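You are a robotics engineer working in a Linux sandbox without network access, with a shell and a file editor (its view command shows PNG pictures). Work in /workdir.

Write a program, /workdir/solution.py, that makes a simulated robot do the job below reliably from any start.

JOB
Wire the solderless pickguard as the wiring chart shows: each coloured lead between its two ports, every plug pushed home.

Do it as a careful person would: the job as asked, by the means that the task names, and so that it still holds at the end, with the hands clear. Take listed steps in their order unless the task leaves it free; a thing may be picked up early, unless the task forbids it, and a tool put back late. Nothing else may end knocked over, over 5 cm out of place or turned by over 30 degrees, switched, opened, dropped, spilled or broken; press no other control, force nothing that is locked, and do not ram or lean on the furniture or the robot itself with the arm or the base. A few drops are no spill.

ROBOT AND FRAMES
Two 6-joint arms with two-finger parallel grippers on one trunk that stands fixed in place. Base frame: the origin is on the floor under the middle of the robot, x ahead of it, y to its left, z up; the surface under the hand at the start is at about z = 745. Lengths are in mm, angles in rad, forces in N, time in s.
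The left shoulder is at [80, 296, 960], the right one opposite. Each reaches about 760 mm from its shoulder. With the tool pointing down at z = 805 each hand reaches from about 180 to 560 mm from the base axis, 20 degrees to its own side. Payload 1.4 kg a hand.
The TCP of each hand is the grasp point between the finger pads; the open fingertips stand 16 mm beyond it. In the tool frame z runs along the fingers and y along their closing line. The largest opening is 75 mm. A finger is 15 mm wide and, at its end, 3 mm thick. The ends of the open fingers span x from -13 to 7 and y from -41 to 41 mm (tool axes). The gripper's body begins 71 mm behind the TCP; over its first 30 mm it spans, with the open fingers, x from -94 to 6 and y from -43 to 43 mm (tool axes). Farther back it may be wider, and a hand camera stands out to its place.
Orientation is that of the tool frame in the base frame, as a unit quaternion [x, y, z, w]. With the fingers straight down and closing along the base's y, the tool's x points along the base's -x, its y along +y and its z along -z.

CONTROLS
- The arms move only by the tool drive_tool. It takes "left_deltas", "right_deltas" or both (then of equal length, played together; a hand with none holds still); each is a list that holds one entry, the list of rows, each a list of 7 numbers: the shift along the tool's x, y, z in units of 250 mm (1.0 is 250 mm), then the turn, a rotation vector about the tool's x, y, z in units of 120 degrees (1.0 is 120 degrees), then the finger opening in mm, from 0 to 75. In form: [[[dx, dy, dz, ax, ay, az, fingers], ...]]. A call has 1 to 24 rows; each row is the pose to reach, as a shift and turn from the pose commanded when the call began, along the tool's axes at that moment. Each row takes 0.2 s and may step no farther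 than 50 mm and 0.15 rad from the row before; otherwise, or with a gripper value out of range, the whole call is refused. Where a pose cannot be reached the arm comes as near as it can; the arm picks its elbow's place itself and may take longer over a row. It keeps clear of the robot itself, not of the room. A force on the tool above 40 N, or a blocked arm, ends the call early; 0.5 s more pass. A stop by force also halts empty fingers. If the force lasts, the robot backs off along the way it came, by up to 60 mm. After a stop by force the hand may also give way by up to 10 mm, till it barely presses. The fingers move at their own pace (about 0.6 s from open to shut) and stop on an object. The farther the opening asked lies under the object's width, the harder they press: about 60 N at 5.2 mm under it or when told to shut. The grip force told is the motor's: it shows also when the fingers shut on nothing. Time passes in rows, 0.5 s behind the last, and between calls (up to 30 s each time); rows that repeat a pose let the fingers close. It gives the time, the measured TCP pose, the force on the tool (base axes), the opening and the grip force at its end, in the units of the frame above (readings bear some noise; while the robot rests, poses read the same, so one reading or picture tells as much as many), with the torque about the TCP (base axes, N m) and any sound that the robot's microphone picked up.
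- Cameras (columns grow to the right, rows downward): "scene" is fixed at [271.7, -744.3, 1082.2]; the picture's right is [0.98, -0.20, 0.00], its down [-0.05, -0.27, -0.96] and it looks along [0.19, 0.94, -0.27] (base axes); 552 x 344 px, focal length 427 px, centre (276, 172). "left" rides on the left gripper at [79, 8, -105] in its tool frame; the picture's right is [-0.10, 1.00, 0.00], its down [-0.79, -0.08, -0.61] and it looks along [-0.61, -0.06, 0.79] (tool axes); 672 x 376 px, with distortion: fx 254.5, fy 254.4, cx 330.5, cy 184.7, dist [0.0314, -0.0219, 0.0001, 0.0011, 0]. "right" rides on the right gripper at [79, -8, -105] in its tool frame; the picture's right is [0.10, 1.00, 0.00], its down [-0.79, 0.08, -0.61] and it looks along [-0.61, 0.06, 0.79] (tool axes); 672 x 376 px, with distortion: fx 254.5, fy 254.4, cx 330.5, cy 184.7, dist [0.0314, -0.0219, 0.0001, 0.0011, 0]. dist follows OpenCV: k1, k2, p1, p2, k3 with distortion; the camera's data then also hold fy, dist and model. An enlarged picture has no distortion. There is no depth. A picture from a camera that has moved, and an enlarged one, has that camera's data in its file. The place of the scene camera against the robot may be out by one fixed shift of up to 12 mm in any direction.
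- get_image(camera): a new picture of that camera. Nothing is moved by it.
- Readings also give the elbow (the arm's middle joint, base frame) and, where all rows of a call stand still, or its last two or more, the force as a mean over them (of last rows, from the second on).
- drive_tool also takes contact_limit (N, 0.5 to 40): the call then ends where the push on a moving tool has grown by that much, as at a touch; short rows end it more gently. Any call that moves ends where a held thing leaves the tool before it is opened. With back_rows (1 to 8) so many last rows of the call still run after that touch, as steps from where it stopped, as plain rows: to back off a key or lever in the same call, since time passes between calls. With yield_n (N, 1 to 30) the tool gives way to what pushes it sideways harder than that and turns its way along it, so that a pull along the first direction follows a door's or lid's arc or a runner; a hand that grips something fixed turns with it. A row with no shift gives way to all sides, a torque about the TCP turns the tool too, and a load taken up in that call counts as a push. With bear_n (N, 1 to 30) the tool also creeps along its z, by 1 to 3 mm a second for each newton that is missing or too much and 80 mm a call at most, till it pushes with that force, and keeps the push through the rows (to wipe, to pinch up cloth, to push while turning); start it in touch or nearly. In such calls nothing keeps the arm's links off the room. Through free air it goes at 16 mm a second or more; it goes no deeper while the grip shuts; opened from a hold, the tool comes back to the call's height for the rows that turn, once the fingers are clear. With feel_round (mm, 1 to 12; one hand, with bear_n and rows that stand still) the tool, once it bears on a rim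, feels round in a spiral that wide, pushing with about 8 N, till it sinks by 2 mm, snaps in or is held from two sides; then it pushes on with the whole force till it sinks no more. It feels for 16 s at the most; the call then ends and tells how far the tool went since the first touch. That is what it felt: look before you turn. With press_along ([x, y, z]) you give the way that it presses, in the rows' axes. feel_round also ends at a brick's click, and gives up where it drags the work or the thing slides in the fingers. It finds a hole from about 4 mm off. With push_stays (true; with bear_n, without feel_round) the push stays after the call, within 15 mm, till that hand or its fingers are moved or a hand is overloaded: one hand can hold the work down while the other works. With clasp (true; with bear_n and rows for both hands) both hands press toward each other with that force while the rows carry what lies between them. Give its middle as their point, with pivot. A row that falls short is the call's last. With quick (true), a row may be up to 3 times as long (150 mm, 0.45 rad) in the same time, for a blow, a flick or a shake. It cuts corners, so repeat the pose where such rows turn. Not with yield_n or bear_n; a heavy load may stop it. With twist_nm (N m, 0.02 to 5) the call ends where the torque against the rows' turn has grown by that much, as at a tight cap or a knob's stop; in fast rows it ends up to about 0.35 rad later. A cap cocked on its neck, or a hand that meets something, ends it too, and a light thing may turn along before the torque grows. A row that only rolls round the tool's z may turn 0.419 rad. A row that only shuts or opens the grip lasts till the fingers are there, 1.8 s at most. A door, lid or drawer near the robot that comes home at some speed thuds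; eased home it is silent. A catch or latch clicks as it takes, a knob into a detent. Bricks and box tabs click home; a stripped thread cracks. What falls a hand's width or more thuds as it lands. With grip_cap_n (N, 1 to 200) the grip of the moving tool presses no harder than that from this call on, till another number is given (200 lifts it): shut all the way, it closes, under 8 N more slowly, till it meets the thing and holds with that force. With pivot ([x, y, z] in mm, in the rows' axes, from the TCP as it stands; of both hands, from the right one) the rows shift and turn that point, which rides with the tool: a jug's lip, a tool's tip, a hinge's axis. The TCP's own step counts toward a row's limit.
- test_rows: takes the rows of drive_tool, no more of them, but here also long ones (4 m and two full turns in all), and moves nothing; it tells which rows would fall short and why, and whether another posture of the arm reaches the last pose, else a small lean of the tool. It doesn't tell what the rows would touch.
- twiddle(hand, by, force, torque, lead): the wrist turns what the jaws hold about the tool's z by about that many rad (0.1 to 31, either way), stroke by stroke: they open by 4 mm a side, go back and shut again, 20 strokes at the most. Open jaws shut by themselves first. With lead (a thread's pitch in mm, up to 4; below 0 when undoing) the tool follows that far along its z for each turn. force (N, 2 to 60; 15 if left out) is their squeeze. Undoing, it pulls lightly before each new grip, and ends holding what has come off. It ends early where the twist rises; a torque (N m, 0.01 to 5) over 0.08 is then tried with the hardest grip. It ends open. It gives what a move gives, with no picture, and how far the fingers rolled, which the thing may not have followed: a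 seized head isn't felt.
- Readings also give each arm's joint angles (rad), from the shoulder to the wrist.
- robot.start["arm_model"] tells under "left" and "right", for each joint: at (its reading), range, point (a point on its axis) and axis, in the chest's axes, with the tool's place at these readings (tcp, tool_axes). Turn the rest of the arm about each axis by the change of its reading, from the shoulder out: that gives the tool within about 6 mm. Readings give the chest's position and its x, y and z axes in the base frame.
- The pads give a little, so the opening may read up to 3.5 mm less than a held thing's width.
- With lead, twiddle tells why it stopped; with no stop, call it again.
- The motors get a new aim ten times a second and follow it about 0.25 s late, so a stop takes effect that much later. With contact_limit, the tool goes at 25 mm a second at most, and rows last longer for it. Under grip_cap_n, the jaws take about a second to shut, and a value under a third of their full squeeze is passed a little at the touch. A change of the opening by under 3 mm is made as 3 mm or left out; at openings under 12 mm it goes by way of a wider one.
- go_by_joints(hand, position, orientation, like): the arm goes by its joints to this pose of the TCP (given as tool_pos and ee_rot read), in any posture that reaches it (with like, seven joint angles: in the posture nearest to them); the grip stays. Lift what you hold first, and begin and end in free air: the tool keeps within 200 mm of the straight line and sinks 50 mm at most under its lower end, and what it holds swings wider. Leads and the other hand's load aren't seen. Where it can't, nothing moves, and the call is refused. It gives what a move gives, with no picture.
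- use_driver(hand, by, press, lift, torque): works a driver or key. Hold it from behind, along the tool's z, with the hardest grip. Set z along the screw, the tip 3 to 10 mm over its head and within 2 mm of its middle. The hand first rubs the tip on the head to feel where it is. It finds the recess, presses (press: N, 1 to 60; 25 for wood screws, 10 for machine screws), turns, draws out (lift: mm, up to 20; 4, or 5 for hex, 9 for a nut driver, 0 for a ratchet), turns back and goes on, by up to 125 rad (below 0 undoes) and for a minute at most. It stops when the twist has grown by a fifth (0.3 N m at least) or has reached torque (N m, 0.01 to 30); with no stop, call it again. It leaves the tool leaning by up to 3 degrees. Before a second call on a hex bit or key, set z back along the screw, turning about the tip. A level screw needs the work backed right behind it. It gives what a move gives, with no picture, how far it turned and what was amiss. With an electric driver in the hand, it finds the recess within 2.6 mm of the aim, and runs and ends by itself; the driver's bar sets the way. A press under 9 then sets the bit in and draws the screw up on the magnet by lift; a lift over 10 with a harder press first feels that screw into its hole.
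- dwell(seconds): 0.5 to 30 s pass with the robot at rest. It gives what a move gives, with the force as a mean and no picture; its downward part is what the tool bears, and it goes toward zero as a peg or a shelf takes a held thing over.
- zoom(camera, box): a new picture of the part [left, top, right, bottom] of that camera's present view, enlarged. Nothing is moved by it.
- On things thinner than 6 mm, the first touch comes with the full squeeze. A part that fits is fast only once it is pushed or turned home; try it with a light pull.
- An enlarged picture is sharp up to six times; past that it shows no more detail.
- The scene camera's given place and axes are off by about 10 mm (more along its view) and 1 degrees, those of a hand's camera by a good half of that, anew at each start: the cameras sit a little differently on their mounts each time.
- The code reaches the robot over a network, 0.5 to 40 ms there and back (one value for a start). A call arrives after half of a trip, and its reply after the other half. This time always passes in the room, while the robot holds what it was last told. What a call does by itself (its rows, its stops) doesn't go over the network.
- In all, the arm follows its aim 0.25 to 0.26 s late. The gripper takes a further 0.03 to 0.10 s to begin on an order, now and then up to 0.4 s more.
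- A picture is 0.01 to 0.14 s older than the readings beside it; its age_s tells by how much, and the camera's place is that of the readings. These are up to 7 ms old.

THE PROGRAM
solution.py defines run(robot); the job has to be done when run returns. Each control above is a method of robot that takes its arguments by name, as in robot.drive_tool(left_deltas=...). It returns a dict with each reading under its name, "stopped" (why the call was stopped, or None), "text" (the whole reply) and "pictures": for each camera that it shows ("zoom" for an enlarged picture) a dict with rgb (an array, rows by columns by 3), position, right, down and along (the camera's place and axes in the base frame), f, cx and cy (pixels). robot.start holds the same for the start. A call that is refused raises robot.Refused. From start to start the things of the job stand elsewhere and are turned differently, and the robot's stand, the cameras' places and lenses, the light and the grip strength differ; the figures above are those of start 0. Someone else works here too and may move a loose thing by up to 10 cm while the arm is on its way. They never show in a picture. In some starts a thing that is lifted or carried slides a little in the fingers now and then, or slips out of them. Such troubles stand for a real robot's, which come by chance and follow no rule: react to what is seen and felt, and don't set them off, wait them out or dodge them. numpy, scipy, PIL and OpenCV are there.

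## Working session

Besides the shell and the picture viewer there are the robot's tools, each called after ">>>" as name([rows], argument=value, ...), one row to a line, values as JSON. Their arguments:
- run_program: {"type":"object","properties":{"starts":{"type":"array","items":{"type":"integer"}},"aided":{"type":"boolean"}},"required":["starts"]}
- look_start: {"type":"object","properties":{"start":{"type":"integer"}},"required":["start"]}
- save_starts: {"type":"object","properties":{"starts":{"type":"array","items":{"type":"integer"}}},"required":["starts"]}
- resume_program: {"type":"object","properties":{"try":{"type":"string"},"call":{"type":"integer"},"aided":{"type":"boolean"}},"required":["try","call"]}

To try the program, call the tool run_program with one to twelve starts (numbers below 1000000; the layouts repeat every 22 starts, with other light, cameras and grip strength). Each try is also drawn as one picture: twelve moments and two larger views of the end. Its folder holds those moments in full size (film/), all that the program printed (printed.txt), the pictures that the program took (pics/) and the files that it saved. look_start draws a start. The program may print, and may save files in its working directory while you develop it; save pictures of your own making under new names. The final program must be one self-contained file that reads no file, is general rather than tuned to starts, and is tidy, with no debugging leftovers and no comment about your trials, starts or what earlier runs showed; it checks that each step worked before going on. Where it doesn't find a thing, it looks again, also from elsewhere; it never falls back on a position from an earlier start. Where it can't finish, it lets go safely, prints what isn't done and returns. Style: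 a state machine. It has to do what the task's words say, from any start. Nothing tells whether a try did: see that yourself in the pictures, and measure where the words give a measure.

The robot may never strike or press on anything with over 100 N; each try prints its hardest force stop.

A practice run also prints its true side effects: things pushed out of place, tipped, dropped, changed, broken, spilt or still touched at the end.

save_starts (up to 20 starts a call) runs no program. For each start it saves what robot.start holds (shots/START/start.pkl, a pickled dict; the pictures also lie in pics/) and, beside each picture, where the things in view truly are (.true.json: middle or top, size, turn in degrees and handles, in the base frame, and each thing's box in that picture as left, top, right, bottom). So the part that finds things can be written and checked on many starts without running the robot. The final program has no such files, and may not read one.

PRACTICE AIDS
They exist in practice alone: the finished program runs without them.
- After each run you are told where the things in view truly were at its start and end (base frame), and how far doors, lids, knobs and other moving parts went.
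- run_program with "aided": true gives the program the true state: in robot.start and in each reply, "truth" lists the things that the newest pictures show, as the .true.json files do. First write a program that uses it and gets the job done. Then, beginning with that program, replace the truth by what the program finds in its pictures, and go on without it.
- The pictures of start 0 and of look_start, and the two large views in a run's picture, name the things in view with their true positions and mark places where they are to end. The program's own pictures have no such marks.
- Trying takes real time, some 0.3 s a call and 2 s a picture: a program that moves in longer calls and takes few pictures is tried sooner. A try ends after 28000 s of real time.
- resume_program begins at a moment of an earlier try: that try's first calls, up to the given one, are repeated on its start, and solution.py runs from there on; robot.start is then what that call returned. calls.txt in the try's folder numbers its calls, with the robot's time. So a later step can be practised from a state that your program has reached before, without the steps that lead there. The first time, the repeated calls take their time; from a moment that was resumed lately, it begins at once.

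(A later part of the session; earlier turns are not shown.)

```bash
cd /workdir; cat dev/pair.py
```

```text
from skills import *

# ---------------------------------------------------------------------------
# Taking both plugs of a lead, one in each hand
# ---------------------------------------------------------------------------

APART = 104.0
OVERBEND = 18.0
CATCH_PLACES = ((405, 95, 1090), (455, 25, 1090), (470, 110, 1180), (480, 20, 1170), (450, 110, 1250), (400, 20, 1250),
                (420, 110, 1330), (390, 20, 1330), (400, 90, 1400))
SQUARE_HOLDS = [upright_hold(lean) for lean in LEANS[::2]]
MAKESHIFT_HOLDS = [turn("z", roll) @ upright_hold(lean) for roll in (0, 180) for lean in range(60, 181, 30)]
MAKESHIFT_HOLDS += [shift(*PADS) @ turn("z", roll) @ turn("x", side) @ shift(0, 0, -5) for roll in (0, 180) for side in (90, -90)]


def lift_clear(hand, centre=None):
    """Raise the held plug, in an arc about the other end of its cord if that is known, till that end hangs free."""
    start = hand.pose
    boot, lean = apply(start @ hand.hold, BOOT), np.degrees(np.arctan2(start[0, 2], -start[2, 2]))
    if boot[2] > 250:
        return
    centre = boot * (1, 1, 0) + 26 * UP if centre is None else centre
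    out, poses = (boot - centre) * (1, 1, 0), []
    for k, (a, radius) in enumerate(((15, 141), (30, 138), (45, 136), (62, 135), (70, 175))):
        place = centre + unit(out) * min(np.linalg.norm(out), radius * np.cos(a * DEGREE))
        place[2] = max(boot[2], centre[2] + radius * np.sin(a * DEGREE))
        poses.append(shift(*(place - boot)) @ blend(start, pointing(start[:3, 3], lean + 15), k / 5))
    hand.go(poses, pace=12)
    hand.go([pointing(poses[-1][:3, 3] + 70 * UP, lean + 27)], pace=20)


def present(holder, looks):
    """Hold the lead high, with the fingers level and the cord leaving toward the other arm; for every second look, away."""
    s, flip = holder.side, -1 if looks % 2 else 1
    pose = pointing((0, 0, 0), 78) @ turn("z", -78 * s * flip * np.sign(holder.hold[0, 0]))
    back = -(turn("z", -58 * s) @ pose @ holder.hold)[:3, 0]
    heading = -s * np.clip(s * np.degrees(np.arctan2(back[1], back[0])), 0, 64)
    pose = holder.bench.base @ shift(460, 150 * s, 1320 - 40 * (looks // 2 % 2)) @ turn("z", heading) @ pose
    holder.go(holder.swing(holder.pose, pose))


def hanging_from(holder):
    """The usual frame of the plug that hangs from a held one: its top faces the other arm."""
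    boot = apply(holder.pose @ holder.hold, BOOT + (26, 0, -21)) - (CORD - 22) * UP
    top = -(holder.bench.base @ turn("z", 46 * holder.side))[:3, 0]
    return frame(np.c_[UP, np.cross(top, UP), top], boot) @ shift(*-BOOT)


def sight_hanging(hand, plug, usual, lean):
    """Bring the free hand before the hanging plug, and find that. A lead that lay loose may hang in any way."""
    trust = 0.12 if hand.other.square and plug.facing < 0 else 0.03
    for back, reach in ((70, 34), (120, 62)):
        hand.go([usual @ inv(upright_hold(lean)) @ shift(0, 0, -back)], 50, pace=40)
        seen = sight_loose(hand, plug.colour, usual, reach, 180, trust)
        if seen is not None:
            return seen
    raise Trouble(f"the {plug.colour} plug is not seen hanging from its cord")


def sight_again(hand, plug, expected, reach, spread, trust):
    seen = sight_loose(hand, plug.colour, expected, reach, spread, trust)
    if seen is None:
        raise Trouble(f"the {plug.colour} plug is lost from sight")
    return seen


def turned_toward(a, b, degrees):
    """Direction a, turned by so much toward direction b."""
    return Rot.from_rotvec(unit(np.cross(a, b)) * degrees * DEGREE).apply(a)


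def overbent(hanging):
    """The direction in which to draw a plug's cord to undo a kink behind it: a little beyond straight, as it springs back."""
    return turned_toward(STRAIGHT, hanging, -min(OVERBEND, np.degrees(np.arccos(min(1, hanging @ STRAIGHT)))))


def stances(holder, hanging):
    """Ways to take a hanging plug to a place for catching. High up, the holder has to raise its fingers for that.

    Gives the holder's pose with the fingers raised, and the motions open to it from there, each with its merit.
    """
    boot, axis = apply(holder.pose @ holder.hold, BOOT), unit(np.cross(holder.pose[:3, 2], UP))
    places = apply(holder.bench.base, np.array(CATCH_PLACES) * (1, holder.side, 1))
    motions = [(degrees, shift(*place) @ turn("z", degrees) @ shift(*-apply(hanging, MIDDLE)))
               for place, degrees in product(places, range(-105, 106, 15))]
    for rise in (0, 17, -17, 34, 51):
        pose = about(boot, frame(Rot.from_rotvec(axis * rise * DEGREE).as_matrix())) @ holder.pose
        rooms = [holder.room(motion @ pose) for _, motion in motions]
        yield pose, [(min(room, 0.3) - abs(degrees) / 1000 - abs(rise) / 300, motion)
                     for room, (degrees, motion) in zip(rooms, motions) if room > 0.08]
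        motions = [option for room, option in zip(rooms, motions) if room < 0.2]


def arrangements(hand, hanging, holds):
    """Ways to get one of the holds on a plug that hangs askew: the merit, the plug's motion, the holder's pose and the hold."""
    up = hanging[2, :3]
    for (holding, motions), hold in product(stances(hand.other, hanging), holds):
        opening, poses = width_in(hold) + 24, [hanging @ inv(hold) @ shift(0, 0, -back) for back in (0, 70)]
        ways = [up] if is_square(hold) else [up, overbent(up)]
        cord = apply(hold, np.vstack([BOOT + np.outer(range(40, 120, 10), way) for way in ways]))
        clear = min(6 + cdist(cord, hand_points(opening)).min(), *(gap((holding, 12), (pose, opening)) for pose in poses))
        for merit, motion in motions if clear > 18 else ():
            room = min(hand.room(motion @ poses[0]), 0.5)
            if room > 0.1 and hand.room(motion @ poses[1]) > 0.05:
                merit += room + min(clear, 40) / 100 - is_square(hold) * abs(lean_of(hold) - 24) / 100
                yield merit, motion, motion @ holding, hold


def arrange(hand, hanging, options):
    """Move the lead and bring the free hand before its hanging plug. Gives the plug's frame, and the hold to take."""
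    _, motion, holding, hold = max(options, key=lambda option: option[0])
    hand.bench.note('arrange', hand, u=hanging[2, :3], tool=hold[2, :3], pads=hold[1, :3], score=_, at=apply(inv(hand.bench.base) @ motion @ hanging, MIDDLE), turn=untwist(motion)[5] / DEGREE, rise=angle(holding, motion @ hand.other.pose), n=len(options))  # DEV
    holder, goal = hand.other, motion @ hanging @ inv(hold) @ shift(0, 0, -70)
    rest(hand)
    holder.go(holder.swing(holder.pose, holding), pace=20)
    hand.go([*hand.swing(hand.pose, goal @ shift(0, 0, -30)), goal], width_in(hold) + 24, pace=35)
    return motion @ hanging, hold


def close_in(hand, plug, seen, pose_for, opening):
    """Bring the pads round a free plug by sight; pose_for(frame) gives the tool's pose for that. Gives the plug's frame."""
    for step in range(8):
        goal = pose_for(seen)
        miss = apply(inv(hand.pose) @ goal, PADS) - PADS
        if (np.abs(miss) < ((2.0, 3.0, 1.3) if step < 4 else (3.5, 5.0, 4.0))).all():
            break
        if step < 2:
            hand.go([goal @ shift(0, 0, -30 * (step == 0))], opening, pace=12)
        else:
            hand.creep(hand.pose @ shift(*miss))
        again = sight_loose(hand, plug.colour, seen, 10, 40, 0.15) if step else sight_again(hand, plug, seen, 12, 40, 0.12)
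        seen = seen if again is None else again
    return seen


def catch(hand, plug, lean):
    """Grip the plug that hangs from the other hand, and tell whether it hung within reach.

    It is gripped from its top; only after several looks does a makeshift hold do.
    """
    expected, hold = hanging_from(hand.other), upright_hold(lean)
    plug.looks += 1
    seen = sight_hanging(hand, plug, expected, lean)
    for _ in range(3):
        if angle(seen, expected) < 40 and hand.room(seen @ inv(hold)) > 0.02:
            break
        options = list(arrangements(hand, seen, SQUARE_HOLDS))
        if not options and plug.looks > 1:
            options = list(arrangements(hand, seen, MAKESHIFT_HOLDS))
        if not options:
            hand.bench.note('no way', hand, u=seen[2, :3], looks=plug.looks)  # DEV
            return False
        expected, hold = arrange(hand, seen, options)
        seen = sight_again(hand, plug, expected, 28, 180, 0.06)
    seen = close_in(hand, plug, seen, lambda seen: seen @ inv(hold), width_in(hold) + 24)
    shut_on(hand, plug, seen, is_square(hold))
    plug.facing, plug.hanging, plug.looks = 1, seen[2, :3], 0
    if hand.square:
        hand.close = hand.shot(NOSE_VIEW, 5.5)
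        sight_held(hand)
    return True


def ways_to_point(hand, leaving, place, along):
    """Ways to bring the held plug's boot to a place, and one of its directions along another: the spin, and the poses."""
    boot = hand.hold @ shift(*BOOT)
    start = hand.pose @ boot
    least = Rot.align_vectors([along], [start[:3, :3] @ leaving])[0]
    for spin in range(-180, 180, 30):
        goal = frame((Rot.from_rotvec(along * spin * DEGREE) * least).as_matrix() @ start[:3, :3], place) @ inv(boot)
        if hand.room(goal) > 0.15:
            yield angle(hand.pose, goal), hand.swing(hand.pose, goal, 9)


def glide(ways):
    """Take both hands along their ways, shifted so that the cord between them stays slack. Tells whether they could."""
    boots = np.array([[pose @ hand.hold @ shift(*BOOT) for pose in way] for hand, way in ways.items()])
    apart, signs = (boots[1] - boots[0])[:, :3, 3], np.array([1, -1])
    lengths = np.linalg.norm(apart, axis=1)
    bends = np.arccos(0.999 * (boots[..., :3, 0] * unit(apart)).sum(2).T * signs) / np.pi
    allowed = np.minimum(np.linspace(lengths[0], lengths[-1], len(lengths)), CORD - 8 - 35 * (bends ** 2).sum(1))
    excess = unit(apart) * (lengths - allowed)[:, None] / 2
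    ways = {hand: [shift(*(sign * d)) @ pose for pose, d in zip(ways[hand], excess)][1:] for sign, hand in zip(signs, ways)}
    clear = (all(gap((a, 16), (b, 16)) > 15 for a, b in zip(*ways.values()))
             and all(hand.room(pose) > 0.02 for hand, way in ways.items() for pose in way))
    if clear:
        go_together(ways, pace=15)
    return clear


def face_each_other(giver, leaving, kept_leaving):
    """Bring the hands side by side, so that each plug has the other in a given direction of its own.

    Gives the direction toward the giver's plug; None if the arms cannot do it.
    """
    keeper, base, options = giver.other, giver.bench.base, []
    middle = apply(base, (430, 0, 1120))
    for dip, heading in product((60, 40, 20, 0), (-30, 0, 30, 60)):
        along = (base @ turn("z", (90 + heading) * giver.side) @ turn("y", dip))[:3, 0]
        keeping = list(ways_to_point(keeper, kept_leaving, middle - 62 * along, along))
        giving = list(ways_to_point(giver, leaving, middle + 62 * along, -along)) if keeping else []
        for (a, kept), (b, given) in product(keeping, giving):
            options.append((a + b - 2 * dip, along, kept, given))
    for cost, along, kept, given in sorted(options, key=lambda option: option[0]):
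        if gap((kept[-1], 11), (given[-1], 30)) > 18 and glide({keeper: kept, giver: given}):
            giver.bench.note('face', giver, cost=cost, along=along, leaving=leaving, n=len(options))  # DEV
            return along
    return None


def inward(hand, aside, above, roll):
    """The way to a level pose that points inward, with the wrist's last joint at a given angle."""
    rise = above if hand.pose[2, 3] > hand.other.pose[2, 3] else -above
    pose = hand.bench.base @ pointing((450, aside * hand.side, 1180 + rise), 85 - rise / 3, -48 * hand.side)
    roll -= hand.chain.solve(hand.reading_for(pose))[5]
    return hand.swing(hand.pose, pose @ turn("z", -hand.side * roll / DEGREE), 9)


def spread(hands):
    """Turn the hands inward, and then bring them side by side, where each wrist can roll freely. Tells whether they got there."""
    for aside, above in ((20, 55), (48, 0)):
        beside = any(glide({hand: inward(hand, aside, above, share * hand.joints[5]) for hand in hands}) for share in (1, 0.5, 0))
        hands[0].bench.note('spread', hands[0], beside=beside)  # DEV
    return beside


def tauten(hand, along):
    """Draw a hand away from the other till the cord between them pulls, and come back a little."""
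    to_aim = lambda mm: shift(*(hand.read[:3, :3] @ hand.pose[:3, :3].T @ along * mm)) @ hand.aim
    pull = lambda: (hand.other.force - hand.force) @ (inv(hand.bench.base)[:3, :3] @ along) / 2
    hand.settle()
    slack = pull()
    for _ in range(14):
        play({hand: [to_aim(2), to_aim(4)]})
        hand.bench.note('taut', hand, pull=pull() - slack, F=hand.force, G=hand.other.force, apart=np.linalg.norm(apply(hand.pose @ hand.hold, BOOT) - apply(hand.other.pose @ hand.other.hold, BOOT)))  # DEV
        if pull() - slack > 3:
            break
    hand.bench.note('tight', hand, pics=[hand.other.shot((0, 0, 60), 1.5).picture['index'], hand.shot(NOSE_VIEW, 2.5).picture['index']])  # DEV
    play(rows_through({hand: [to_aim(-25)]}, 5))


def eased(hand, direction, limit):
    """A direction of the held plug, turned by up to `limit` degrees away from the gripper's body."""
    ahead = hand.hold[2, :3]
    return turned_toward(direction, ahead, np.clip(np.degrees(np.arccos(direction @ ahead)) - 45, 0, limit))


def straighten(giver, limits):
    """Draw the cord straight behind the giver's plug, or as nearly as the arms allow. Tells whether they could."""
    for limit in limits:
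        along = face_each_other(giver, eased(giver, overbent(giver.plug.hanging), limit), eased(giver.other, STRAIGHT, 20 + limit))
        if along is not None:
            giver.bench.note('release', giver, limit=limit)  # DEV
            tauten(giver, along)
            return True
    return False


def give_up_hold(giver):
    """Let a plug go, so that it hangs from the other hand."""
    if not straighten(giver, (0, 15)):
        beside = spread(giver.bench.hands)
        if not straighten(giver, (0, 15, 30, 50)) and not beside:
            raise Trouble(f"the hands cannot pass the {giver.plug.colour} lead")
    giver.grip(giver.width + 30)
    withdraw(giver)


def part_hands(holder, catcher):
    """Take the hands from one above the other to side by side."""
    s, base = holder.side, holder.bench.base
    go_together({holder: [base @ pointing((460, 135 * s, 1220), 65, -25 * s) @ turn("z", 10 * s)],
                 catcher: [base @ pointing((460, 40 * s, 1160), 85, 40 * s)]})


def bring_down(first, hole):
    """Take both plugs down to the board: the first hand's over the hole, the other's beside it."""
    second = first.other
    pose = lambda hand, place, tilt: shift(*(HOLES[hole] + place)) @ turn("x", -tilt * hand.side) @ inv(hand.hold)
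    for swing in np.radians((0, 20, 40)):
        x, y = -APART * np.sin(swing), APART * np.cos(swing) * second.side
        waiting = pose(second, (x, y, 80), 26), pose(second, (x, y, 50), 32)
        if min(map(second.room, waiting)) > 0.08:
            break
    go_together({first: [pose(first, 75 * UP, 12)], second: [waiting[0]]})
    second.fix()
    first.fix()
    go_together({first: [pose(first, 24 * UP, 0)], second: [waiting[1]]})
    first.fix()


def lay_down(hand):
    """Let go of a plug from just above the board, or above the free front of its base if it is held high."""
    place = (hand.pose @ hand.hold)[:3, 3]
    if place[2] > TRAVEL:
        place[:2] = -105, 70 + 45 * hand.side
        hand.go([grasp_pose(place * (1, 1, 0), 40, 250)])
    place[2] = hand.bench.clear_height([place], 30)[0] + NOSE + 6
    hand.go([grasp_pose(place, 20)], pace=15)
    withdraw(hand)


# ---------------------------------------------------------------------------
# Picking up a plug that lies loose
# ---------------------------------------------------------------------------


def opening_for(pose, lying):
    return min(width_in(inv(pose) @ lying) + 13, 44)


def top_grasps(hands, lying):
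    """Ways to grip a lying plug from above, across two flat sides: the cost of each, the hand and its pose."""
    middle, bench = apply(lying, MIDDLE), hands[0].bench
    for axis, lean in product((*lying[:3, 1:3].T, *-lying[:3, 1:3].T), (0, 12, 24)):
        yaw = np.degrees(np.arctan2(-axis[0], axis[1]))
        pose = shift(*middle) @ turn("y", -lean) @ pointing((0, 0, 0), 0, yaw) @ shift(0, 0, -12)
        skew = np.degrees(np.arccos(min(1, pose[:3, 1] @ axis)))
        hull = apply(pose, hand_points(opening_for(pose, lying)))
        lift = max(0, (bench.clear_height(hull, 2) + 1.5 - hull[:, 2]).max())
        pose = shift(0, 0, lift) @ pose
        for hand in hands if skew < 35 and lift < 5 else ():
            room = min(0.3, *(hand.room(pose @ shift(0, 0, -back)) for back in (0, 50)))
            aside = apply(inv(bench.base), middle)[1] * hand.side
            if room > 0.06:
                yield lift + skew / 8 + abs(yaw) / 60 - 5 * room - aside / 200 - 3 * is_square(inv(pose) @ lying), hand, pose


def loose_plugs(hand, colour):
    """The frames of the plugs of a colour that lie in the hand's view."""
    hand.fix()
    found = [sight_loose(hand, colour, shift(*(place - MIDDLE)), 14, 180, 0) for place in patches(hand, colour)]
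    return [lying for lying in found if lying is not None]


def pick_up(hand, plug, lying, pose):
    """Grip a lying plug, for which a tool pose has been chosen from afar."""
    travel(hand, pose @ shift(0, 0, -50), opening_for(pose, lying))
    hand.fix()
    lying = sight_loose(hand, plug.colour, lying, 18, 180, 0.03)
    grasps = [] if lying is None else list(top_grasps([hand], lying))
    if not grasps:
        raise Trouble(f"the {plug.colour} plug cannot be gripped where it lies")
    pose = min(grasps, key=lambda option: option[0] + angle(option[2], pose) / 30)[2]
    pose_for = lambda seen: shift(*(apply(seen, MIDDLE) - apply(lying, MIDDLE))) @ pose
    seen = close_in(hand, plug, lying, pose_for, opening_for(pose, lying))
    shut_on(hand, plug, seen, is_square(inv(pose) @ lying) and is_square(inv(hand.pose) @ seen))
```

```bash
cd /workdir; cat dev/plan.py dev/machine.py
```

```text
from pair import *

# ---------------------------------------------------------------------------
# Planning. Where a hand cannot reach a port, it puts its plug into a free one
# for the time being, and the plugs are then moved on one at a time.
# ---------------------------------------------------------------------------

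LONG_LEAN = 24

# Each side of the board is wired from the outside in, so that no slack lies on a free port.
LEFT_LEADS, RIGHT_LEADS, MIDDLE_LEAD = ("white", "yellow", "red"), ("orange", "black", "purple", "green"), "blue"


def least_lean(hand, place):
    """The least lean with which a hand works at a place with ease, else at all; None if it is out of reach."""
    for lean in LEANS:
        room = min(hand.room(shift(5, 0, 0) @ grasp_pose(place, lean, height)) for height in (30, 0))
        if room > (0.2 if lean < LONG_LEAN else 0.1):
            return lean
    return None


def spans(a, b):
    """Whether a cord is long enough for plugs in these two ports."""
    return np.linalg.norm(HOLES[a] - HOLES[b]) < CORD - 30


def in_line(a, b):
    """Whether the cord of a plug in one port is likely to lie on another."""
    x, y, _ = HOLES[b] - HOLES[a]
    return x > 25 and abs(y) < 0.9 * x


def left_of(a, b):
    """Whether one place is left of another. Of two that are nearly in line, the nearer counts as the left one."""
    return (a - b) @ (-0.1, 1, 0) > 0


def crosses(start, goal, fixed):
    """Whether a plug has to pass its partner on its way, which leaves a coil in the cord."""
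    return left_of(start, fixed) != left_of(goal, fixed)


def outward(colour):
    """The side of the board, along its y, on which the slack of a lead is laid."""
    return 1 if colour in LEFT_LEADS else -1


def lifted_way(colour, start, port, fixed):
    """The way to a port for a plug whose partner is seated: so high that the cord does not drag round other plugs.

    A plug that ends up as the outer one goes out with the slack before it comes in.
    """
    outer = {fixed, port} == set(CHART[colour]) and left_of(HOLES[port], HOLES[fixed]) == (outward(colour) > 0)
    end = HOLES[fixed] + (8, 100 * outward(colour), 0) if outer else HOLES[port]
    places = np.linspace(start, end, 7)
    apart = np.linalg.norm((places - HOLES[fixed])[:, :2], axis=1)
    places[:, 2] = PORT_TOP + np.sqrt(np.maximum((CORD - 42) ** 2 - apart ** 2, 35 ** 2))
    return places


class Planner:
    def __init__(self, bench):
        self.hands, self.to_base = bench.hands, inv(bench.base)
        self.lean = {(hand, port): least_lean(hand, HOLES[port]) for hand in self.hands for port in PORTS}
        self.misses = Counter()

    @contextmanager
    def trying(self, hand, port):
        """A hand that falls short of a port has to lean more there. One that misses it had better use another."""
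        try:
            yield
        except OutOfReach:
            self.lean[hand, port] = next((lean for lean in LEANS if lean > (self.lean[hand, port] or 99) + 4), None)
            self.walks.cache_clear()
            raise
        except Missed:
            self.misses[hand, port] += 1
            self.walks.cache_clear()
            raise

    def strain(self, hand, port, lean):
        """The cost of plugging into a port, in moves of a plug. An arm that has to lean far aims badly."""
        return lean / 100 + 1.5 * (lean >= LONG_LEAN) + 10 * (lean > LONG_LEAN) + 3 * self.misses[hand, port]

    def leftward(self, place):
        return apply(self.to_base, place)[1]

    def nearest_hand(self, place):
        """The lean and the hand that best reach a place."""
        options = [(least_lean(hand, place) or 99, hand) for hand in self.hands]
        lean, hand = min(options, key=lambda option: (option[0], -option[1].side * self.leftward(place)))
        if lean not in LEANS:
            raise Trouble("a plug is out of reach")
        return lean, hand

    def mover(self, a, b):
        """The strain, the lean and the hand that take a plug from one port to another; None if neither hand can."""
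        leans = {hand: max(self.lean[hand, a], self.lean[hand, b]) for hand in self.hands
                 if self.lean[hand, a] and self.lean[hand, b]}
        options = [(self.strain(hand, b, lean), lean, hand) for hand, lean in leans.items()]
        side = self.leftward((HOLES[a] + HOLES[b]) / 2)
        return min(options, key=lambda option: (option[0], -option[2].side * side), default=None)

    @lru_cache(None)
    def walks(self, goal, taken):
        """For each pair of ports that a lead's plugs may stand in: the cost of going on to the goal, and the next pair."""
        best, queue = {}, [(0.0, goal, goal), (0.0, goal[::-1], goal)]
        free = [port for port in PORTS if port not in taken]
        movers = {pair: self.mover(*pair) for pair in product(PORTS, PORTS)}
        while queue:
            cost, pair, after = heapq.heappop(queue)
            if pair in best:
                continue
            best[pair] = cost, after
            for k, port in product((0, 1), free):
                moved, fixed = pair[k], pair[1 - k]
                before = (fixed, port) if k else (port, fixed)
                if before not in best and port not in pair and spans(port, fixed) and movers[port, moved]:
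                    risk = 4 * crosses(HOLES[port], HOLES[moved], HOLES[fixed]) + 5 * in_line(fixed, moved)
                    heapq.heappush(queue, (cost + 1 + movers[port, moved][0] + risk, before, pair))
        return best

    def ports_for(self, hand):
        """The ports that a hand can serve, with the plug as it holds it or may catch it, and the strain of each."""
        limit = max(LEANS[0], lean_of(hand.hold) + 3.9) if hand.plug else LEANS[-1]
        leans = {port: self.lean[hand, port] or 99 for port in PORTS}
        return {port: self.strain(hand, port, lean) for port, lean in leans.items() if lean <= limit}

    def first_ports(self, colour, taken, left, right):
        """The best two ports to put a lead's plugs into first, among those given for each hand."""
        options = [(cost + 4 * left_of(HOLES[b], HOLES[a]) + left[a] + right[b], (a, b))
                   for (a, b), (cost, _) in self.walks(CHART[colour], taken).items()
                   if a in left and b in right and taken.isdisjoint((a, b))]
        if not options:
            raise Trouble(f"the ports of the {colour} lead are out of reach")
        return min(options)[1]

    def order(self):
        """The side of the board that is farther from the robot's middle comes first, while the other's ports are free."""
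        sides = LEFT_LEADS + RIGHT_LEADS if self.leftward(np.zeros(3)) > 0 else RIGHT_LEADS + LEFT_LEADS
        return [*sides, MIDDLE_LEAD]


def doubtful(planner, plugs, side):
    """Those plugs on one side of the board that do not show well down in their ports, seen from above."""
    plugs = [plug for plug in plugs if (HOLES[plug.hole][1] + 30) * side > 0]
    if not plugs:
        return
    place = np.array([-75, 40 if side > 0 else -90, 170])
    hand = planner.nearest_hand(place * (1, 1, 0.3))[1]
    travel(hand, pointing(place, 15), 75)
    hand.fix()
    for plug in plugs:
        fit = hand.look_closely(apply(inv(hand.pose), HOLES[plug.hole] + 9 * UP), hand.pose @ hand.mount)
        standing = sight_standing(hand, plug, fit.camera)
        if standing is None or standing[2, 3] > PORT_TOP + 0.7:
            yield plug
from plan import *

# ---------------------------------------------------------------------------
# The state machine
# ---------------------------------------------------------------------------

State = Enum("State", "CALIBRATE LOCATE SURVEY CHOOSE TAKE FETCH LIFT CATCH EXCHANGE LOWER SEAT WALK PRESS CHECK RECOVER FINISH DONE")
MAX_SETBACKS, MAX_PRESSES = 8, 2
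BOARD_LOOKOUTS = ((320, 125, 975), (390, 105, 1000), (260, 105, 1000), (330, 230, 1000))
RACK_LOOKOUTS = ((-45, 190, 220), (-90, 150, 220), (-20, 230, 220))
PLUG_LOOKOUTS = ((-90, 280, 190), (-140, 150, 220), (0, 220, 190), (-60, 60, 190))


class Job:
    """Each state is the method of its name, and returns the next state."""

    def __init__(self, robot):
        self.robot, self.bench = robot, Bench()
        self.hands = self.bench.hands = [Hand(robot, name, self.bench) for name in ("left", "right")]
        self.planner, self.setbacks, self.checked = None, Counter(), False
        self.colour, self.targets, self.first, self.pivot = None, {}, None, None

    def run(self):
        state = State.CALIBRATE
        while state is not State.DONE:
            self.bench.note('state', job=self, state=state)  # DEV
            try:
                state = getattr(self, state.name.lower())()
            except (Trouble, self.robot.Refused) as trouble:
                print(f"{state.name}: {trouble}")
                self.bench.note('trouble', job=self, trouble=trouble)  # DEV
                self.setbacks[self.colour] += 1
                state = State.RECOVER if self.setbacks[self.colour] < MAX_SETBACKS + 3 else State.FINISH

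    @property
    def lead(self):
        return [plug for plug in self.bench.plugs if plug.colour == self.colour]

    @property
    def holders(self):
        return [hand for hand in self.hands if hand.plug]

    def wired(self, colour):
        return {plug.hole for plug in self.bench.plugs if plug.colour == colour} == set(CHART[colour])

    def taken_ports(self):
        return frozenset(plug.hole for plug in self.bench.plugs if plug.colour != self.colour and plug.hole in PORTS)

    def choose_ports(self):
        """Choose the port for each hand. A plug whose partner is on its way stays where it is."""
        staying = {plug.hole: 0 for plug in self.lead if plug.hole in PORTS and self.holders}
        options = [staying if staying and not hand.plug else self.planner.ports_for(hand) for hand in self.hands]
        self.targets = dict(zip(self.hands, self.planner.first_ports(self.colour, self.taken_ports(), *options)))

    def lean_for(self, hand):
        return self.planner.lean[hand, self.targets[hand]] or LONG_LEAN

    def calibrate(self):
        """Find how each camera sits on its gripper."""
        waiting = self.hands
        for lean in (20, 45, 5):
            go_together({hand: [self.bench.base @ pointing((290, 330 * hand.side, 990), lean)] for hand in waiting}, pace=40)
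            waiting = [hand for hand in waiting if not hand.calibrate()]
            if not waiting:
                break
        return State.LOCATE

    def locate(self):
        """Find the board."""
        for x, y, z in BOARD_LOOKOUTS:
            go_together({hand: [self.bench.base @ pointing((x, y * hand.side, z), 5)] for hand in self.hands}, pace=40)
            fits = {hand: find_board(hand.mask(hand.shot(), 3), self.bench) for hand in self.hands}
            poses = {hand: fit.camera @ inv(hand.mount) for hand, fit in fits.items() if fit}
            boards = [hand.read @ inv(pose) for hand, pose in poses.items()]
            if boards:
                board = blend(boards[0], boards[-1], 0.5)
                self.bench.base = inv(shift(*board[:3, 3]) @ turn("z", np.arctan2(board[1, 0], board[0, 0]) / DEGREE))
                for hand, pose in poses.items():
                    self.bench.note('board', hand, fit=fits[hand])  # DEV
                    hand.learn(pose)
                return State.SURVEY
        raise Trouble("the pickguard is not seen")

    def survey(self):
        """Find which lead belongs to which row of the racks."""
        for x, y, z in RACK_LOOKOUTS:
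            go_together({hand: [pointing((x, y * hand.side, z), 5)] for hand in self.hands}, pace=40)
            for hand in self.hands:
                hand.fix()
                hand.white = white_of(hand)
            colours = read_racks(self.hands)
            if colours:
                self.bench.plugs = [Plug(colour, 1 if x < 0 else -1, f"rack {x:+d} {y:+d}")
                                    for colour, y in zip(colours, RACK_ROWS) for x in RACK_ENDS]
                self.planner = Planner(self.bench)
                return State.CHOOSE
        raise Trouble("the leads are not seen")

    def choose(self):
        """Choose the next lead, and what it needs. The work is checked after the first side of the board, and at the end."""
        todo = [colour for colour in self.planner.order() if self.setbacks[colour] < MAX_SETBACKS]
        proud = {plug.colour for plug in self.bench.plugs if plug.proud and plug.presses < MAX_PRESSES}
        self.colour = next((colour for colour in todo if not self.wired(colour) or colour in proud), None)
        halfway = set(filter(self.wired, CHART)) in (set(LEFT_LEADS), set(RIGHT_LEADS))
        if not self.checked and (halfway or self.colour is None):
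            return State.CHECK
        if self.colour is None:
            return State.FINISH
        self.checked = False
        if all(plug.hole in PORTS for plug in self.lead):
            return State.PRESS if self.wired(self.colour) else State.WALK
        self.choose_ports()
        return State.TAKE

    def take(self):
        """Draw one plug of the lead out of its hole."""
        plug = min(self.lead, key=lambda plug: (plug.hole is None, plug.facing < 0))
        if plug.hole is None:
            return State.FETCH
        place = HOLES[plug.hole]
        self.pivot = place * (-0.9, 1, 1) + BOOT[2] * UP if plug.hole in RACK_HOLES else None
        lean, hand = self.planner.nearest_hand(place)
        if not grasp(hand, plug, max(lean, self.lean_for(hand))):
            return State.TAKE
        draw(hand)
        return State.LIFT

    def fetch(self):
        """Search for a lead with both plugs loose, first on the side of its rack, and pick one plug up."""
        skip = self.setbacks[self.colour] % len(PLUG_LOOKOUTS)
        for x, y, z in PLUG_LOOKOUTS[skip:] + PLUG_LOOKOUTS[:skip]:
            for hand in self.hands[::1 if self.lead[0].row > 0 else -1]:
                lookout = pointing((x, y * hand.side, z), 5)
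                if hand.room(lookout) < 0.05:
                    continue
                travel(hand, lookout, 75)
                found = loose_plugs(hand, self.colour)
                grasps = [(*option, lying) for lying in found for option in top_grasps(self.hands, lying)]
                if grasps:
                    _, hand, pose, lying = min(grasps, key=lambda option: option[0])
                    self.pivot = next((apply(other, BOOT) for other in found if other is not lying), None)
                    pick_up(hand, self.lead[0], lying, pose)
                    return State.LIFT
        raise Trouble(f"no plug of the {self.colour} lead is seen where it can be gripped")

    def lift(self):
        """Lift the held plug till the other one hangs from it."""
        holder, pivot, self.pivot = self.holders[0], self.pivot, None
        self.bench.partner(holder.plug).hole = None
        lift_clear(holder, pivot)
        return State.CATCH

    def catch(self):
        """Grip the hanging plug with the free hand."""
        holder = self.holders[0]
        catcher, plug = holder.other, self.bench.partner(holder.plug)
        present(holder, plug.looks)
        if not catch(catcher, plug, self.lean_for(catcher)):
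            if plug.looks > 2:
                raise Trouble(f"the {plug.colour} plug hangs out of reach")
            withdraw(catcher)
            return State.CATCH
        if not (holder.square and catcher.square):
            self.first = holder if catcher.square else catcher
            return State.EXCHANGE
        part_hands(holder, catcher)
        return State.LOWER

    def exchange(self):
        """Let the plug that is in a makeshift hold hang free, to catch it anew."""
        plug = self.first.plug
        give_up_hold(self.first)
        plug.releases += 1
        if plug.releases > 2:
            raise Trouble(f"the {plug.colour} plug is still not caught squarely")
        return State.CATCH

    def lower(self):
        """Bring both plugs down. The slack will lie on the side of the hand that goes second."""
        self.choose_ports()
        ports, final = self.targets, set(self.targets.values()) == set(CHART[self.colour])
        self.first = max(self.hands, key=lambda hand: (in_line(ports[hand.other], ports[hand]),
                                                       (hand.side == outward(self.colour)) != final))
        bring_down(self.first, ports[self.first])
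        return State.SEAT

    def seat(self):
        """Push one held plug home."""
        hand = self.first if self.first.plug else self.first.other
        port, way = self.targets[hand], ()
        if not hand.other.plug:
            rest(hand.other)
            hand.fix()
            if hand is self.first:
                way = lifted_way(self.colour, (hand.pose @ hand.hold)[:3, 3], port, self.bench.partner(hand.plug).hole)
        with self.planner.trying(hand, port):
            carry(hand, port, way)
            insert(hand, port)
        leave(hand)
        return State.SEAT if self.holders else State.CHOOSE

    def walk(self):
        """Draw out a plug that stands in a port for the time being, to move it on."""
        ports = tuple(plug.hole for plug in self.lead)
        walks = self.planner.walks(CHART[self.colour], self.taken_ports())
        if ports not in walks or not self.taken_ports().isdisjoint(CHART[self.colour]):
            raise Trouble(f"the ports of the {self.colour} lead are taken or out of reach")
        plug, goal = next((plug, goal) for plug, goal in zip(self.lead, walks[ports][1]) if plug.hole != goal)
        _, lean, self.first = self.planner.mover(plug.hole, goal)
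        self.targets[self.first] = goal
        with self.planner.trying(self.first, plug.hole):
            if not grasp(self.first, plug, lean):
                return State.CHOOSE
        draw(self.first)
        return State.SEAT

    def press(self):
        """Push home a plug that stands proud of its port."""
        plug = next(plug for plug in self.lead if plug.proud and plug.presses < MAX_PRESSES)
        plug.presses, plug.proud = plug.presses + 1, False
        lean, hand = self.planner.nearest_hand(HOLES[plug.hole])
        if grasp(hand, plug, lean):
            press(hand, hand.force[2], NOSE)
            leave(hand)
        return State.CHOOSE

    def check(self):
        """Look whether every plug is well down in its port, from close by where that is in doubt."""
        seated = [plug for plug in self.bench.plugs if plug.hole in PORTS and self.wired(plug.colour)]
        for plug in [plug for side in (1, -1) for plug in doubtful(self.planner, seated, side)]:
            lean, hand = self.planner.nearest_hand(HOLES[plug.hole])
            standing = inspect(hand, plug, lean)
            plug.proud = standing is not None and standing[2, 3] > PORT_TOP + 0.5
        self.setbacks.update(plug.colour for plug in seated if plug.hole is None)
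        self.checked = True
        return State.CHOOSE

    def recover(self):
        """Find out what the hands still hold, and go on from there."""
        if self.setbacks[None] >= MAX_SETBACKS:
            return State.FINISH
        if self.planner is None:
            return State.LOCATE
        for hand in self.hands:
            hand.settle()
            if hand.width < 7 or hand.plug and hand.plug.hole:
                let_go(hand)
        for hand in self.holders:
            partner = self.bench.partner(hand.plug)
            if not hand.square and (hand.other.plug or partner.hole in PORTS):
                let_go(hand)
        for hand in self.hands:
            if not hand.plug:
                withdraw(hand)
        if self.setbacks[self.colour] >= MAX_SETBACKS:
            self.put_away()
        if len(self.holders) != 1:
            return State.LOWER if self.holders else State.CHOOSE
        self.first = self.holders[0]
        if self.bench.partner(self.first.plug).hole not in PORTS:
            return State.LIFT
        self.first.rise(np.clip(PORT_TOP + 45 - self.first.pose[2, 3], 0, 25), pace=8)
        self.choose_ports()
        return State.SEAT

    def put_away(self):
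        """Give up the lead in hand."""
        for hand in self.holders:
            if hand.other.plug:
                withdraw(hand)
            else:
                lay_down(hand)

    def finish(self):
        """Clear the hands, and tell what is not done."""
        for step in (self.put_away, *(partial(withdraw, hand) for hand in self.hands)):
            try:
                step()
            except (Trouble, self.robot.Refused) as trouble:
                print(f"FINISH: {trouble}")
        undone = [f"the {colour} lead is not wired" for colour in CHART if not self.wired(colour)]
        undone += [f"the {plug.colour} plug in {plug.hole} may not be home" for plug in self.bench.plugs if plug.proud]
        print("Not done: " + "; ".join(undone) + "." if undone else "All leads are wired and pushed home.")
        return State.DONE


def run(robot):
    Job(robot).run()
```

```bash
cd /workdir; cat dev/devlog.py tmp/kin.py tmp/k1.py tmp/k5.py tmp/k7.py tmp/k10.py
```

```text
"""development logging"""
import machine
from machine import *
import pickle,time,traceback
np.set_printoptions(precision=2,suppress=True,linewidth=220)
class Spy:
    def __init__(s,robot): s.r=robot; s.start=robot.start; s.Refused=robot.Refused; s.n=0; s.z=-1; s.last=robot.start
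    def __getattr__(s,k):
        f=getattr(s.r,k)
        def g(**kw):
            r=f(**kw); s.n+=1; s.lastany=r; s.last=r if 't' in r else s.last
            if k=='zoom': s.z+=1; r['pictures']['zoom']['index']=s.z
            return r
        return g
def snapshot(job):
    hs=[{k:(job.bench.plugs.index(v) if k=='plug' and v else v) for k,v in vars(h).items() if k not in('robot','bench','wide','close')} for h in job.hands]
    return dict(hands=hs,base=job.bench.base,plugs=[dict(vars(p)) for p in job.bench.plugs],pivot=job.pivot,colour=job.colour,targets={h.name:t for h,t in job.targets.items()},first=job.first and job.first.name,setbacks=job.setbacks.copy(),lean=job.planner and {(h.name,p):l for (h,p),l in job.planner.lean.items()})
def restore(job,s):
    b=job.bench; b.base=s['base']; b.plugs=[]
    for d in s['plugs']: p=Plug(d['colour'],d['facing'],'NECK'); vars(p).update(d); b.plugs.append(p)
    N={h.name:h for h in job.hands}
    for h,d in zip(job.hands,s['hands']):
        vars(h).update(d); h.plug=None if d['plug'] is None else b.plugs[d['plug']]
    job.pivot,job.colour,job.setbacks=s['pivot'],s['colour'],s['setbacks']; job.targets={N[k]:v for k,v in s['targets'].items()}; job.first=N.get(s['first'])
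    if s['lean']: job.planner=Planner(b); pass
class Log:
    def __init__(s,spy,hook=None): s.spy=spy; s.ev=[]; s.f=open('notes.txt','w'); s.hook=hook; s.snaps={}; s.t0=time.time(); s.say('start',time.strftime('%H:%M:%S')); s.c0=time.process_time()
    def say(s,*a): print(f"{s.spy.n} t{s.spy.last['t']}",*a,file=s.f,flush=True)
    def __call__(s,kind,hand=None,**k):
        if kind in('state','trouble'):
            job=k['job']; s.snaps[s.spy.n]=pickle.dumps((snapshot(job),k['state'].name if kind=='state' else 'RECOVER'))
            if kind=='state': s.say('=====',k['state'].name,job.colour,list(job.targets.values()),'real %.0f cpu %.0f'%(time.time()-s.t0,time.process_time()-s.c0))
            else: s.say('!!!!! TROUBLE',k['trouble'])
            if s.hook: s.hook(kind,job,k.get('state'))
            return
        e=dict(kind=kind,n=s.spy.n); fit=k.pop('fit',None); plug=k.pop('plug',None)
        if hand is not None: e.update(hand=hand.name,mount=hand.mount,width=hand.width,read=hand.read,joints=hand.joints,pose=hand.pose,plugs=[(p.colour,p.facing,p.hole) for p in hand.bench.plugs])
        if fit is not None: e.update(camera=fit.camera,share=fit.share,count=fit.count,pics=[t.shot.picture.get('index') for t in getattr(fit,'traces',[])])
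        if plug is not None: e['plug']=(plug.colour,plug.facing,plug.hole)
        h=hand.name[0] if hand else ''
        if kind=='drive':
            ex=[l for l in k['reply']['text'].split('\n') if not l.startswith(('left_','right_','chest','t:','left joints','right joints','stops so far'))]
            if ex or k['reply']['stopped']: s.say(h,'drive',ex,k['reply']['stopped'],'F',hand.force,'w',hand.width)
            return
        e.update(k); s.ev.append(e)
        if kind=='fix':
            T=fit.camera@inv(hand.mount); P=k['prior']@inv(hand.mount)
            s.say(h,'  fix',T[:3,3],'jump',T[:3,3]-P[:3,3],'%.1f deg share %.2f'%(angle(T,P),fit.share),fit.count,e['pics'],'w',hand.width)
        elif 'frame' in k:
            F=k['frame']; s.say(h,'   ',kind,e.get('plug',''),F[:3,3],'up',np.degrees(F[:3,2][:2]),'yaw %.0f'%np.degrees(np.arctan2(F[1,0],F[0,0])),'share %.2f'%fit.share,fit.count,e['pics'],*(['merit %.2f'%k['merit'],'off %.0f deg'%angle(inv(fit.camera),k['expected']),(inv(fit.camera)-k['expected'])[:3,3]] if 'merit' in k else []))
        elif kind=='held': H=k['hold']; s.say(h,'    held',H[:3,3],'lean %.1f a %.1f t %.1f score %.2f'%(lean_of(H),k['a'],k['t'],k['sc']),k['pics'])
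        elif fit is not None: s.say(h,kind,fit.camera[:3,3],'share %.2f'%fit.share,fit.count,e['pics'])
        else: s.say(h,'    ',kind,*[f'{a}={np.round(b,2) if isinstance(b,(float,np.ndarray)) else b}' for a,b in k.items() if a!='camera'])
    def save(s): pickle.dump(s.ev,open('log.pkl','wb')); pickle.dump(s.snaps,open('snaps.pkl','wb'))
def launch(robot,hook=None,resume=None,body=None,state=None):
    """resume=(run folder prefix, call number as in notes.txt)"""
    import glob
    spy=Spy(robot); first=None
    if resume:
        snap,first=pickle.loads(pickle.load(open(glob.glob(f'/workdir/runs/{resume[0]}*')[0]+'/snaps.pkl','rb'))[resume[1]])
        spy.start=dict(pickle.load(open('/workdir/shots/0/start.pkl','rb'))); spy.n=resume[1]; spy.last=robot.start if 't' in robot.start else {'t':0}
    job=Job(spy); log=job.bench.note=Log(spy,hook)
    if resume: restore(job,snap); first=State[state or first]; job.calibrate=lambda: first
    try:
        if body: body(job)
        else: job.run()
    except StopIteration: pass
    finally: log.say('END real %.0f cpu %.0f'%(time.time()-log.t0,time.process_time()-log.c0)); log.save()
    return job
def overview(job,y=0,x=-60,z=150,hand=None):
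    hand=hand or job.hands[int(job.planner.leftward((x,y,0))<0)]
    travel(hand,pointing((x,y,z),20),75); s=hand.shot((20,0,90),2); job.bench.note('OVERVIEW',hand,pics=[s.picture['index']])
def scene(job,p,zoom=3):
    c=job.robot.start['pictures']['scene']; bench=job.bench
    d=apply(inv(bench.base),p)-c['position'];u=c['cx']+c['f']*d@c['right']/(d@c['along']);v=c['cy']+c['f']*d@c['down']/(d@c['along']);w,h=276/zoom,172/zoom
    u=np.clip(u,w,552-w);v=np.clip(v,h,344-h)
    r=job.robot.zoom(camera='scene',box=[int(u-w),int(v-h),int(u+w),int(v+h)]); bench.note.say('SCENE',r['pictures']['zoom']['index']); return r
"""kinematic stand-in for offline checks of the two-handed moves"""
import sys,pickle,time; sys.path.insert(0,'/workdir/dev')
import pair,skills,machine,hand as handmod
from machine import *
np.set_printoptions(precision=2,suppress=True,linewidth=200)
S=pickle.load(open('/workdir/shots/0/start.pkl','rb'))
class Kin:
    class Refused(Exception): pass
    def __init__(s):
        s.start=S; s.ch={n:Chain(S['arm_model'][n],S) for n in('left','right')}
        s.q={n:np.array(S[n+'_joint angles'])[c.used] for n,c in s.ch.items()}
        s.T={n:frame(Rot.from_quat(S[n+'_ee_rot']).as_matrix(),S[n+'_tool_pos']) for n in s.ch}; s.w={n:75 for n in s.ch}; s.watch=None
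    def drive_tool(s,**k):
        rows={n:k[n+'_deltas'][0] for n in s.ch if n+'_deltas' in k}; T0=dict(s.T); text=''
        for i in range(len(next(iter(rows.values())))):
            for n,r in rows.items():
                g=T0[n]@twist(np.array(r[i][:6])*([250]*3+[2*np.pi/3]*3)); q,ok=s.ch[n].inverse(g,s.q[n]); s.w[n]=max(r[i][6],10.8)
                s.q[n]=q; s.T[n]=g if ok else s.ch[n].forward(q)[0]
                if not ok and np.linalg.norm((s.T[n]-g)[:3,3])>3 and not text: text=f'{n} hand out of reach at row {i+1}'
            if s.watch: s.watch()
            if text: break
        R=dict(text=text,stopped=None)
        for n in s.ch:
            j=np.zeros(7); j[s.ch[n].used]=s.q[n]
            R.update({n+'_ee_rot':Rot.from_matrix(s.T[n][:3,:3]).as_quat(),n+'_tool_pos':s.T[n][:3,3],n+'_gripper_width':s.w[n],n+'_wrist_force':[0,0,0],n+'_joint angles':j})
        return R
def make(x=420,y=45):
    r=Kin(); job=Job(r); b=job.bench; b.base=inv(shift(x,y,739)); b.plugs=[Plug('red',1,'NECK'),Plug('red',-1,'NECK')]
    for p in b.plugs: p.hole=None
    for h in job.hands: h.shot=lambda *a,**k:type('S',(),dict(picture={'index':0}))
    go_together({h:[resting_pose(h)] for h in job.hands}); return r,job
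pair.sight_held=lambda h:None
def hang(holder,u,spin):
    usual=hanging_from(holder)@shift(*BOOT); k=Rot.align_vectors([STRAIGHT],[u])[0].as_matrix()
    return about(usual[:3,3],turn('z',spin))@usual@turn('y',10)@frame(k)@shift(*-BOOT)
from kin import *
HOLDS={'sq':upright_hold(20),'back':turn('z',180)@upright_hold(-12),'side':shift(0,0,12)@turn('z',180)@turn('x',90)@shift(*-MIDDLE),'top0':upright_hold(0)}
def trial(side,hk,u,spin):
    r,job=make(); H=job.hands[side]; C=H.other; b=job.bench; H.plug=b.plugs[0]; H.hold=HOLDS[hk]; H.square=hk=='sq'; H.opening=0
    job.lean_for=lambda h:20; job.colour='red'; out=[]; b.note=lambda kind,h=None,**k: out.append((kind,{a:np.round(np.array(v,float),2) for a,v in k.items() if a!='pics'})) if kind in('arrange','face','spread','release') else None
    present(H,0); rel=inv(H.pose)@hang(H,unit(np.array(u,float)),spin)
    pair.sight_loose=lambda *a: H.pose@rel
    st=dict(gap=999,far=0,ang=0)
    def watch():
        P={h:b.base@r.T[h.name] for h in job.hands}; st['gap']=min(st['gap'],gap((P[H],11),(P[C],30)))
        if H.plug and C.plug and not st.get('t'):
            F={h:P[h]@h.hold for h in P}; d=apply(F[C],BOOT)-apply(F[H],BOOT); st['far']=max(st['far'],np.linalg.norm(d))
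    r.watch=watch; pair.tauten=lambda h,a:None; t=time.time()
    try:
        b.plugs[1].looks=0; s=job.catch()
        if s is State.CATCH: out.append(('second look',{})); b.plugs[1].looks=4; s=job.catch()
        if s is State.EXCHANGE:
            job.exchange(); present(job.holders[0],0)
        res='ok'
    except Trouble as e: res='FAIL '+str(e)
    print(H.name[0],hk,u,spin,res,'gap %.0f far %.0f  %.0fs'%(st['gap'],st['far'],time.time()-t),*[f"\n      {k} "+' '.join(f'{a}={v}' for a,v in d.items() if a not in('u',)) for k,d in out],flush=True)
if __name__=='__main__':
    for side,hk,u,spin in [(0,'back',(1,0,.17),0),(1,'back',(1,0,.17),0),(0,'back',(.6,.7,.4),0),(1,'top0',(.7,0,-.7),0),(1,'sq',(.7,0,-.7),30),(0,'sq',(.2,.95,0),0),(0,'sq',(.2,-.95,0),0),(0,'side',(1,0,.17),90),(1,'side',(.5,.5,-.7),90),(0,'sq',(1,0,.17),180),(0,'sq',(0,0,-1),0),(0,'sq',(0.1,0,1),0)]: trial(side,hk,u,spin)
from kin import *
import devlog,glob
def from_snap(run,call):
    snap,st=pickle.loads(pickle.load(open(f'/workdir/runs/{run}/snaps.pkl','rb'))[call])
    r=Kin(); job=Job(r); devlog.restore(job,dict(snap,lean=None))
    for h in job.hands:
        r.ch[h.name]=h.chain; r.q[h.name]=h.joints.copy(); h.lag=np.zeros(6); h.read=h.aim=r.T[h.name]=h.chain.forward(h.joints)[0]; r.w[h.name]=h.width
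        h.shot=lambda *a,**k:type('S',(),dict(picture={'index':0}))
    return r,job
if __name__=='__main__':
  for run,call in (('036_start101',493),('036_start94',398)):
    r,job=from_snap(run,call); b=job.bench
    b.note=lambda kind,h=None,**k: print('  ',kind,{a:np.round(np.array(v,float),2).tolist() for a,v in k.items() if a!='pics'}) if kind in('face','dir') else None
    pair.DBG=True
    for h in job.hands: print(h.name,h.square,h.joints,'room',h.room(h.pose),'\n',(inv(b.base)@h.pose)[:3],'\n',h.hold[:3],h.plug.hanging)
    g=job.first; t=time.time()
    print(face_each_other(g,eased(g,overbent(g.plug.hanging),30),eased(g.other,STRAIGHT,50)),time.time()-t)
from k5 import *
for run,call in (('036_start101',493),('036_start94',398),('036_start101',411),('036_start101',450)):
    r,job=from_snap(run,call); b=job.bench
    b.note=lambda kind,h=None,**k: print('  ',kind,{a:np.round(np.array(v,float),2).tolist() for a,v in k.items() if a!='pics'}) if kind in('face','spread','release') else None
    pair.tauten=lambda h,a:None
    st=dict(gap=999,far=0)
    def watch():
        P={h:h.bench.base@r.T[h.name]@h.error(r.T[h.name],r.q[h.name]) for h in job.hands}; st['gap']=min(st['gap'],gap(*((P[h],r.w[h.name]) for h in P)))
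        if all(h.plug for h in P): st['far']=max(st['far'],np.linalg.norm(np.subtract(*(apply(P[h]@h.hold,BOOT) for h in P))))
    r.watch=watch; t=time.time()
    print(run,call); give_up_hold(job.first); print(st,time.time()-t)
from k5 import *
r,job=from_snap('037_start123',105); b=job.bench
ev=pickle.load(open('/workdir/runs/037_start123/log.pkl','rb'))
e=[e for e in ev if e['kind']=='tight'][-1]; along=[e for e in ev if e['kind']=='face'][-1]['along']
pair.tauten=lambda h,a:None
straighten(job.first,(15,))
h=job.first; print(h.joints,e['joints'])
r.q['left']=h.joints=e['joints'].copy(); h.read=h.aim=r.T['left']=h.chain.forward(h.joints)[0]
play(rows_through({h:[shift(*(h.read[:3,:3]@h.pose[:3,:3].T@along*-25))@h.aim]},5)); h.grip(54); let_go(h)
print(h.joints); goal=h.pose@shift(0,0,-40); print(h.chain.inverse(h.reading_for(goal),h.joints))
h.go(h.swing(h.pose,goal),pace=10); print(h.joints,h.pose[:3,3])
for w in ways_out(h): print(w[5][:3,3], min(p[2,3] for p in w))
```

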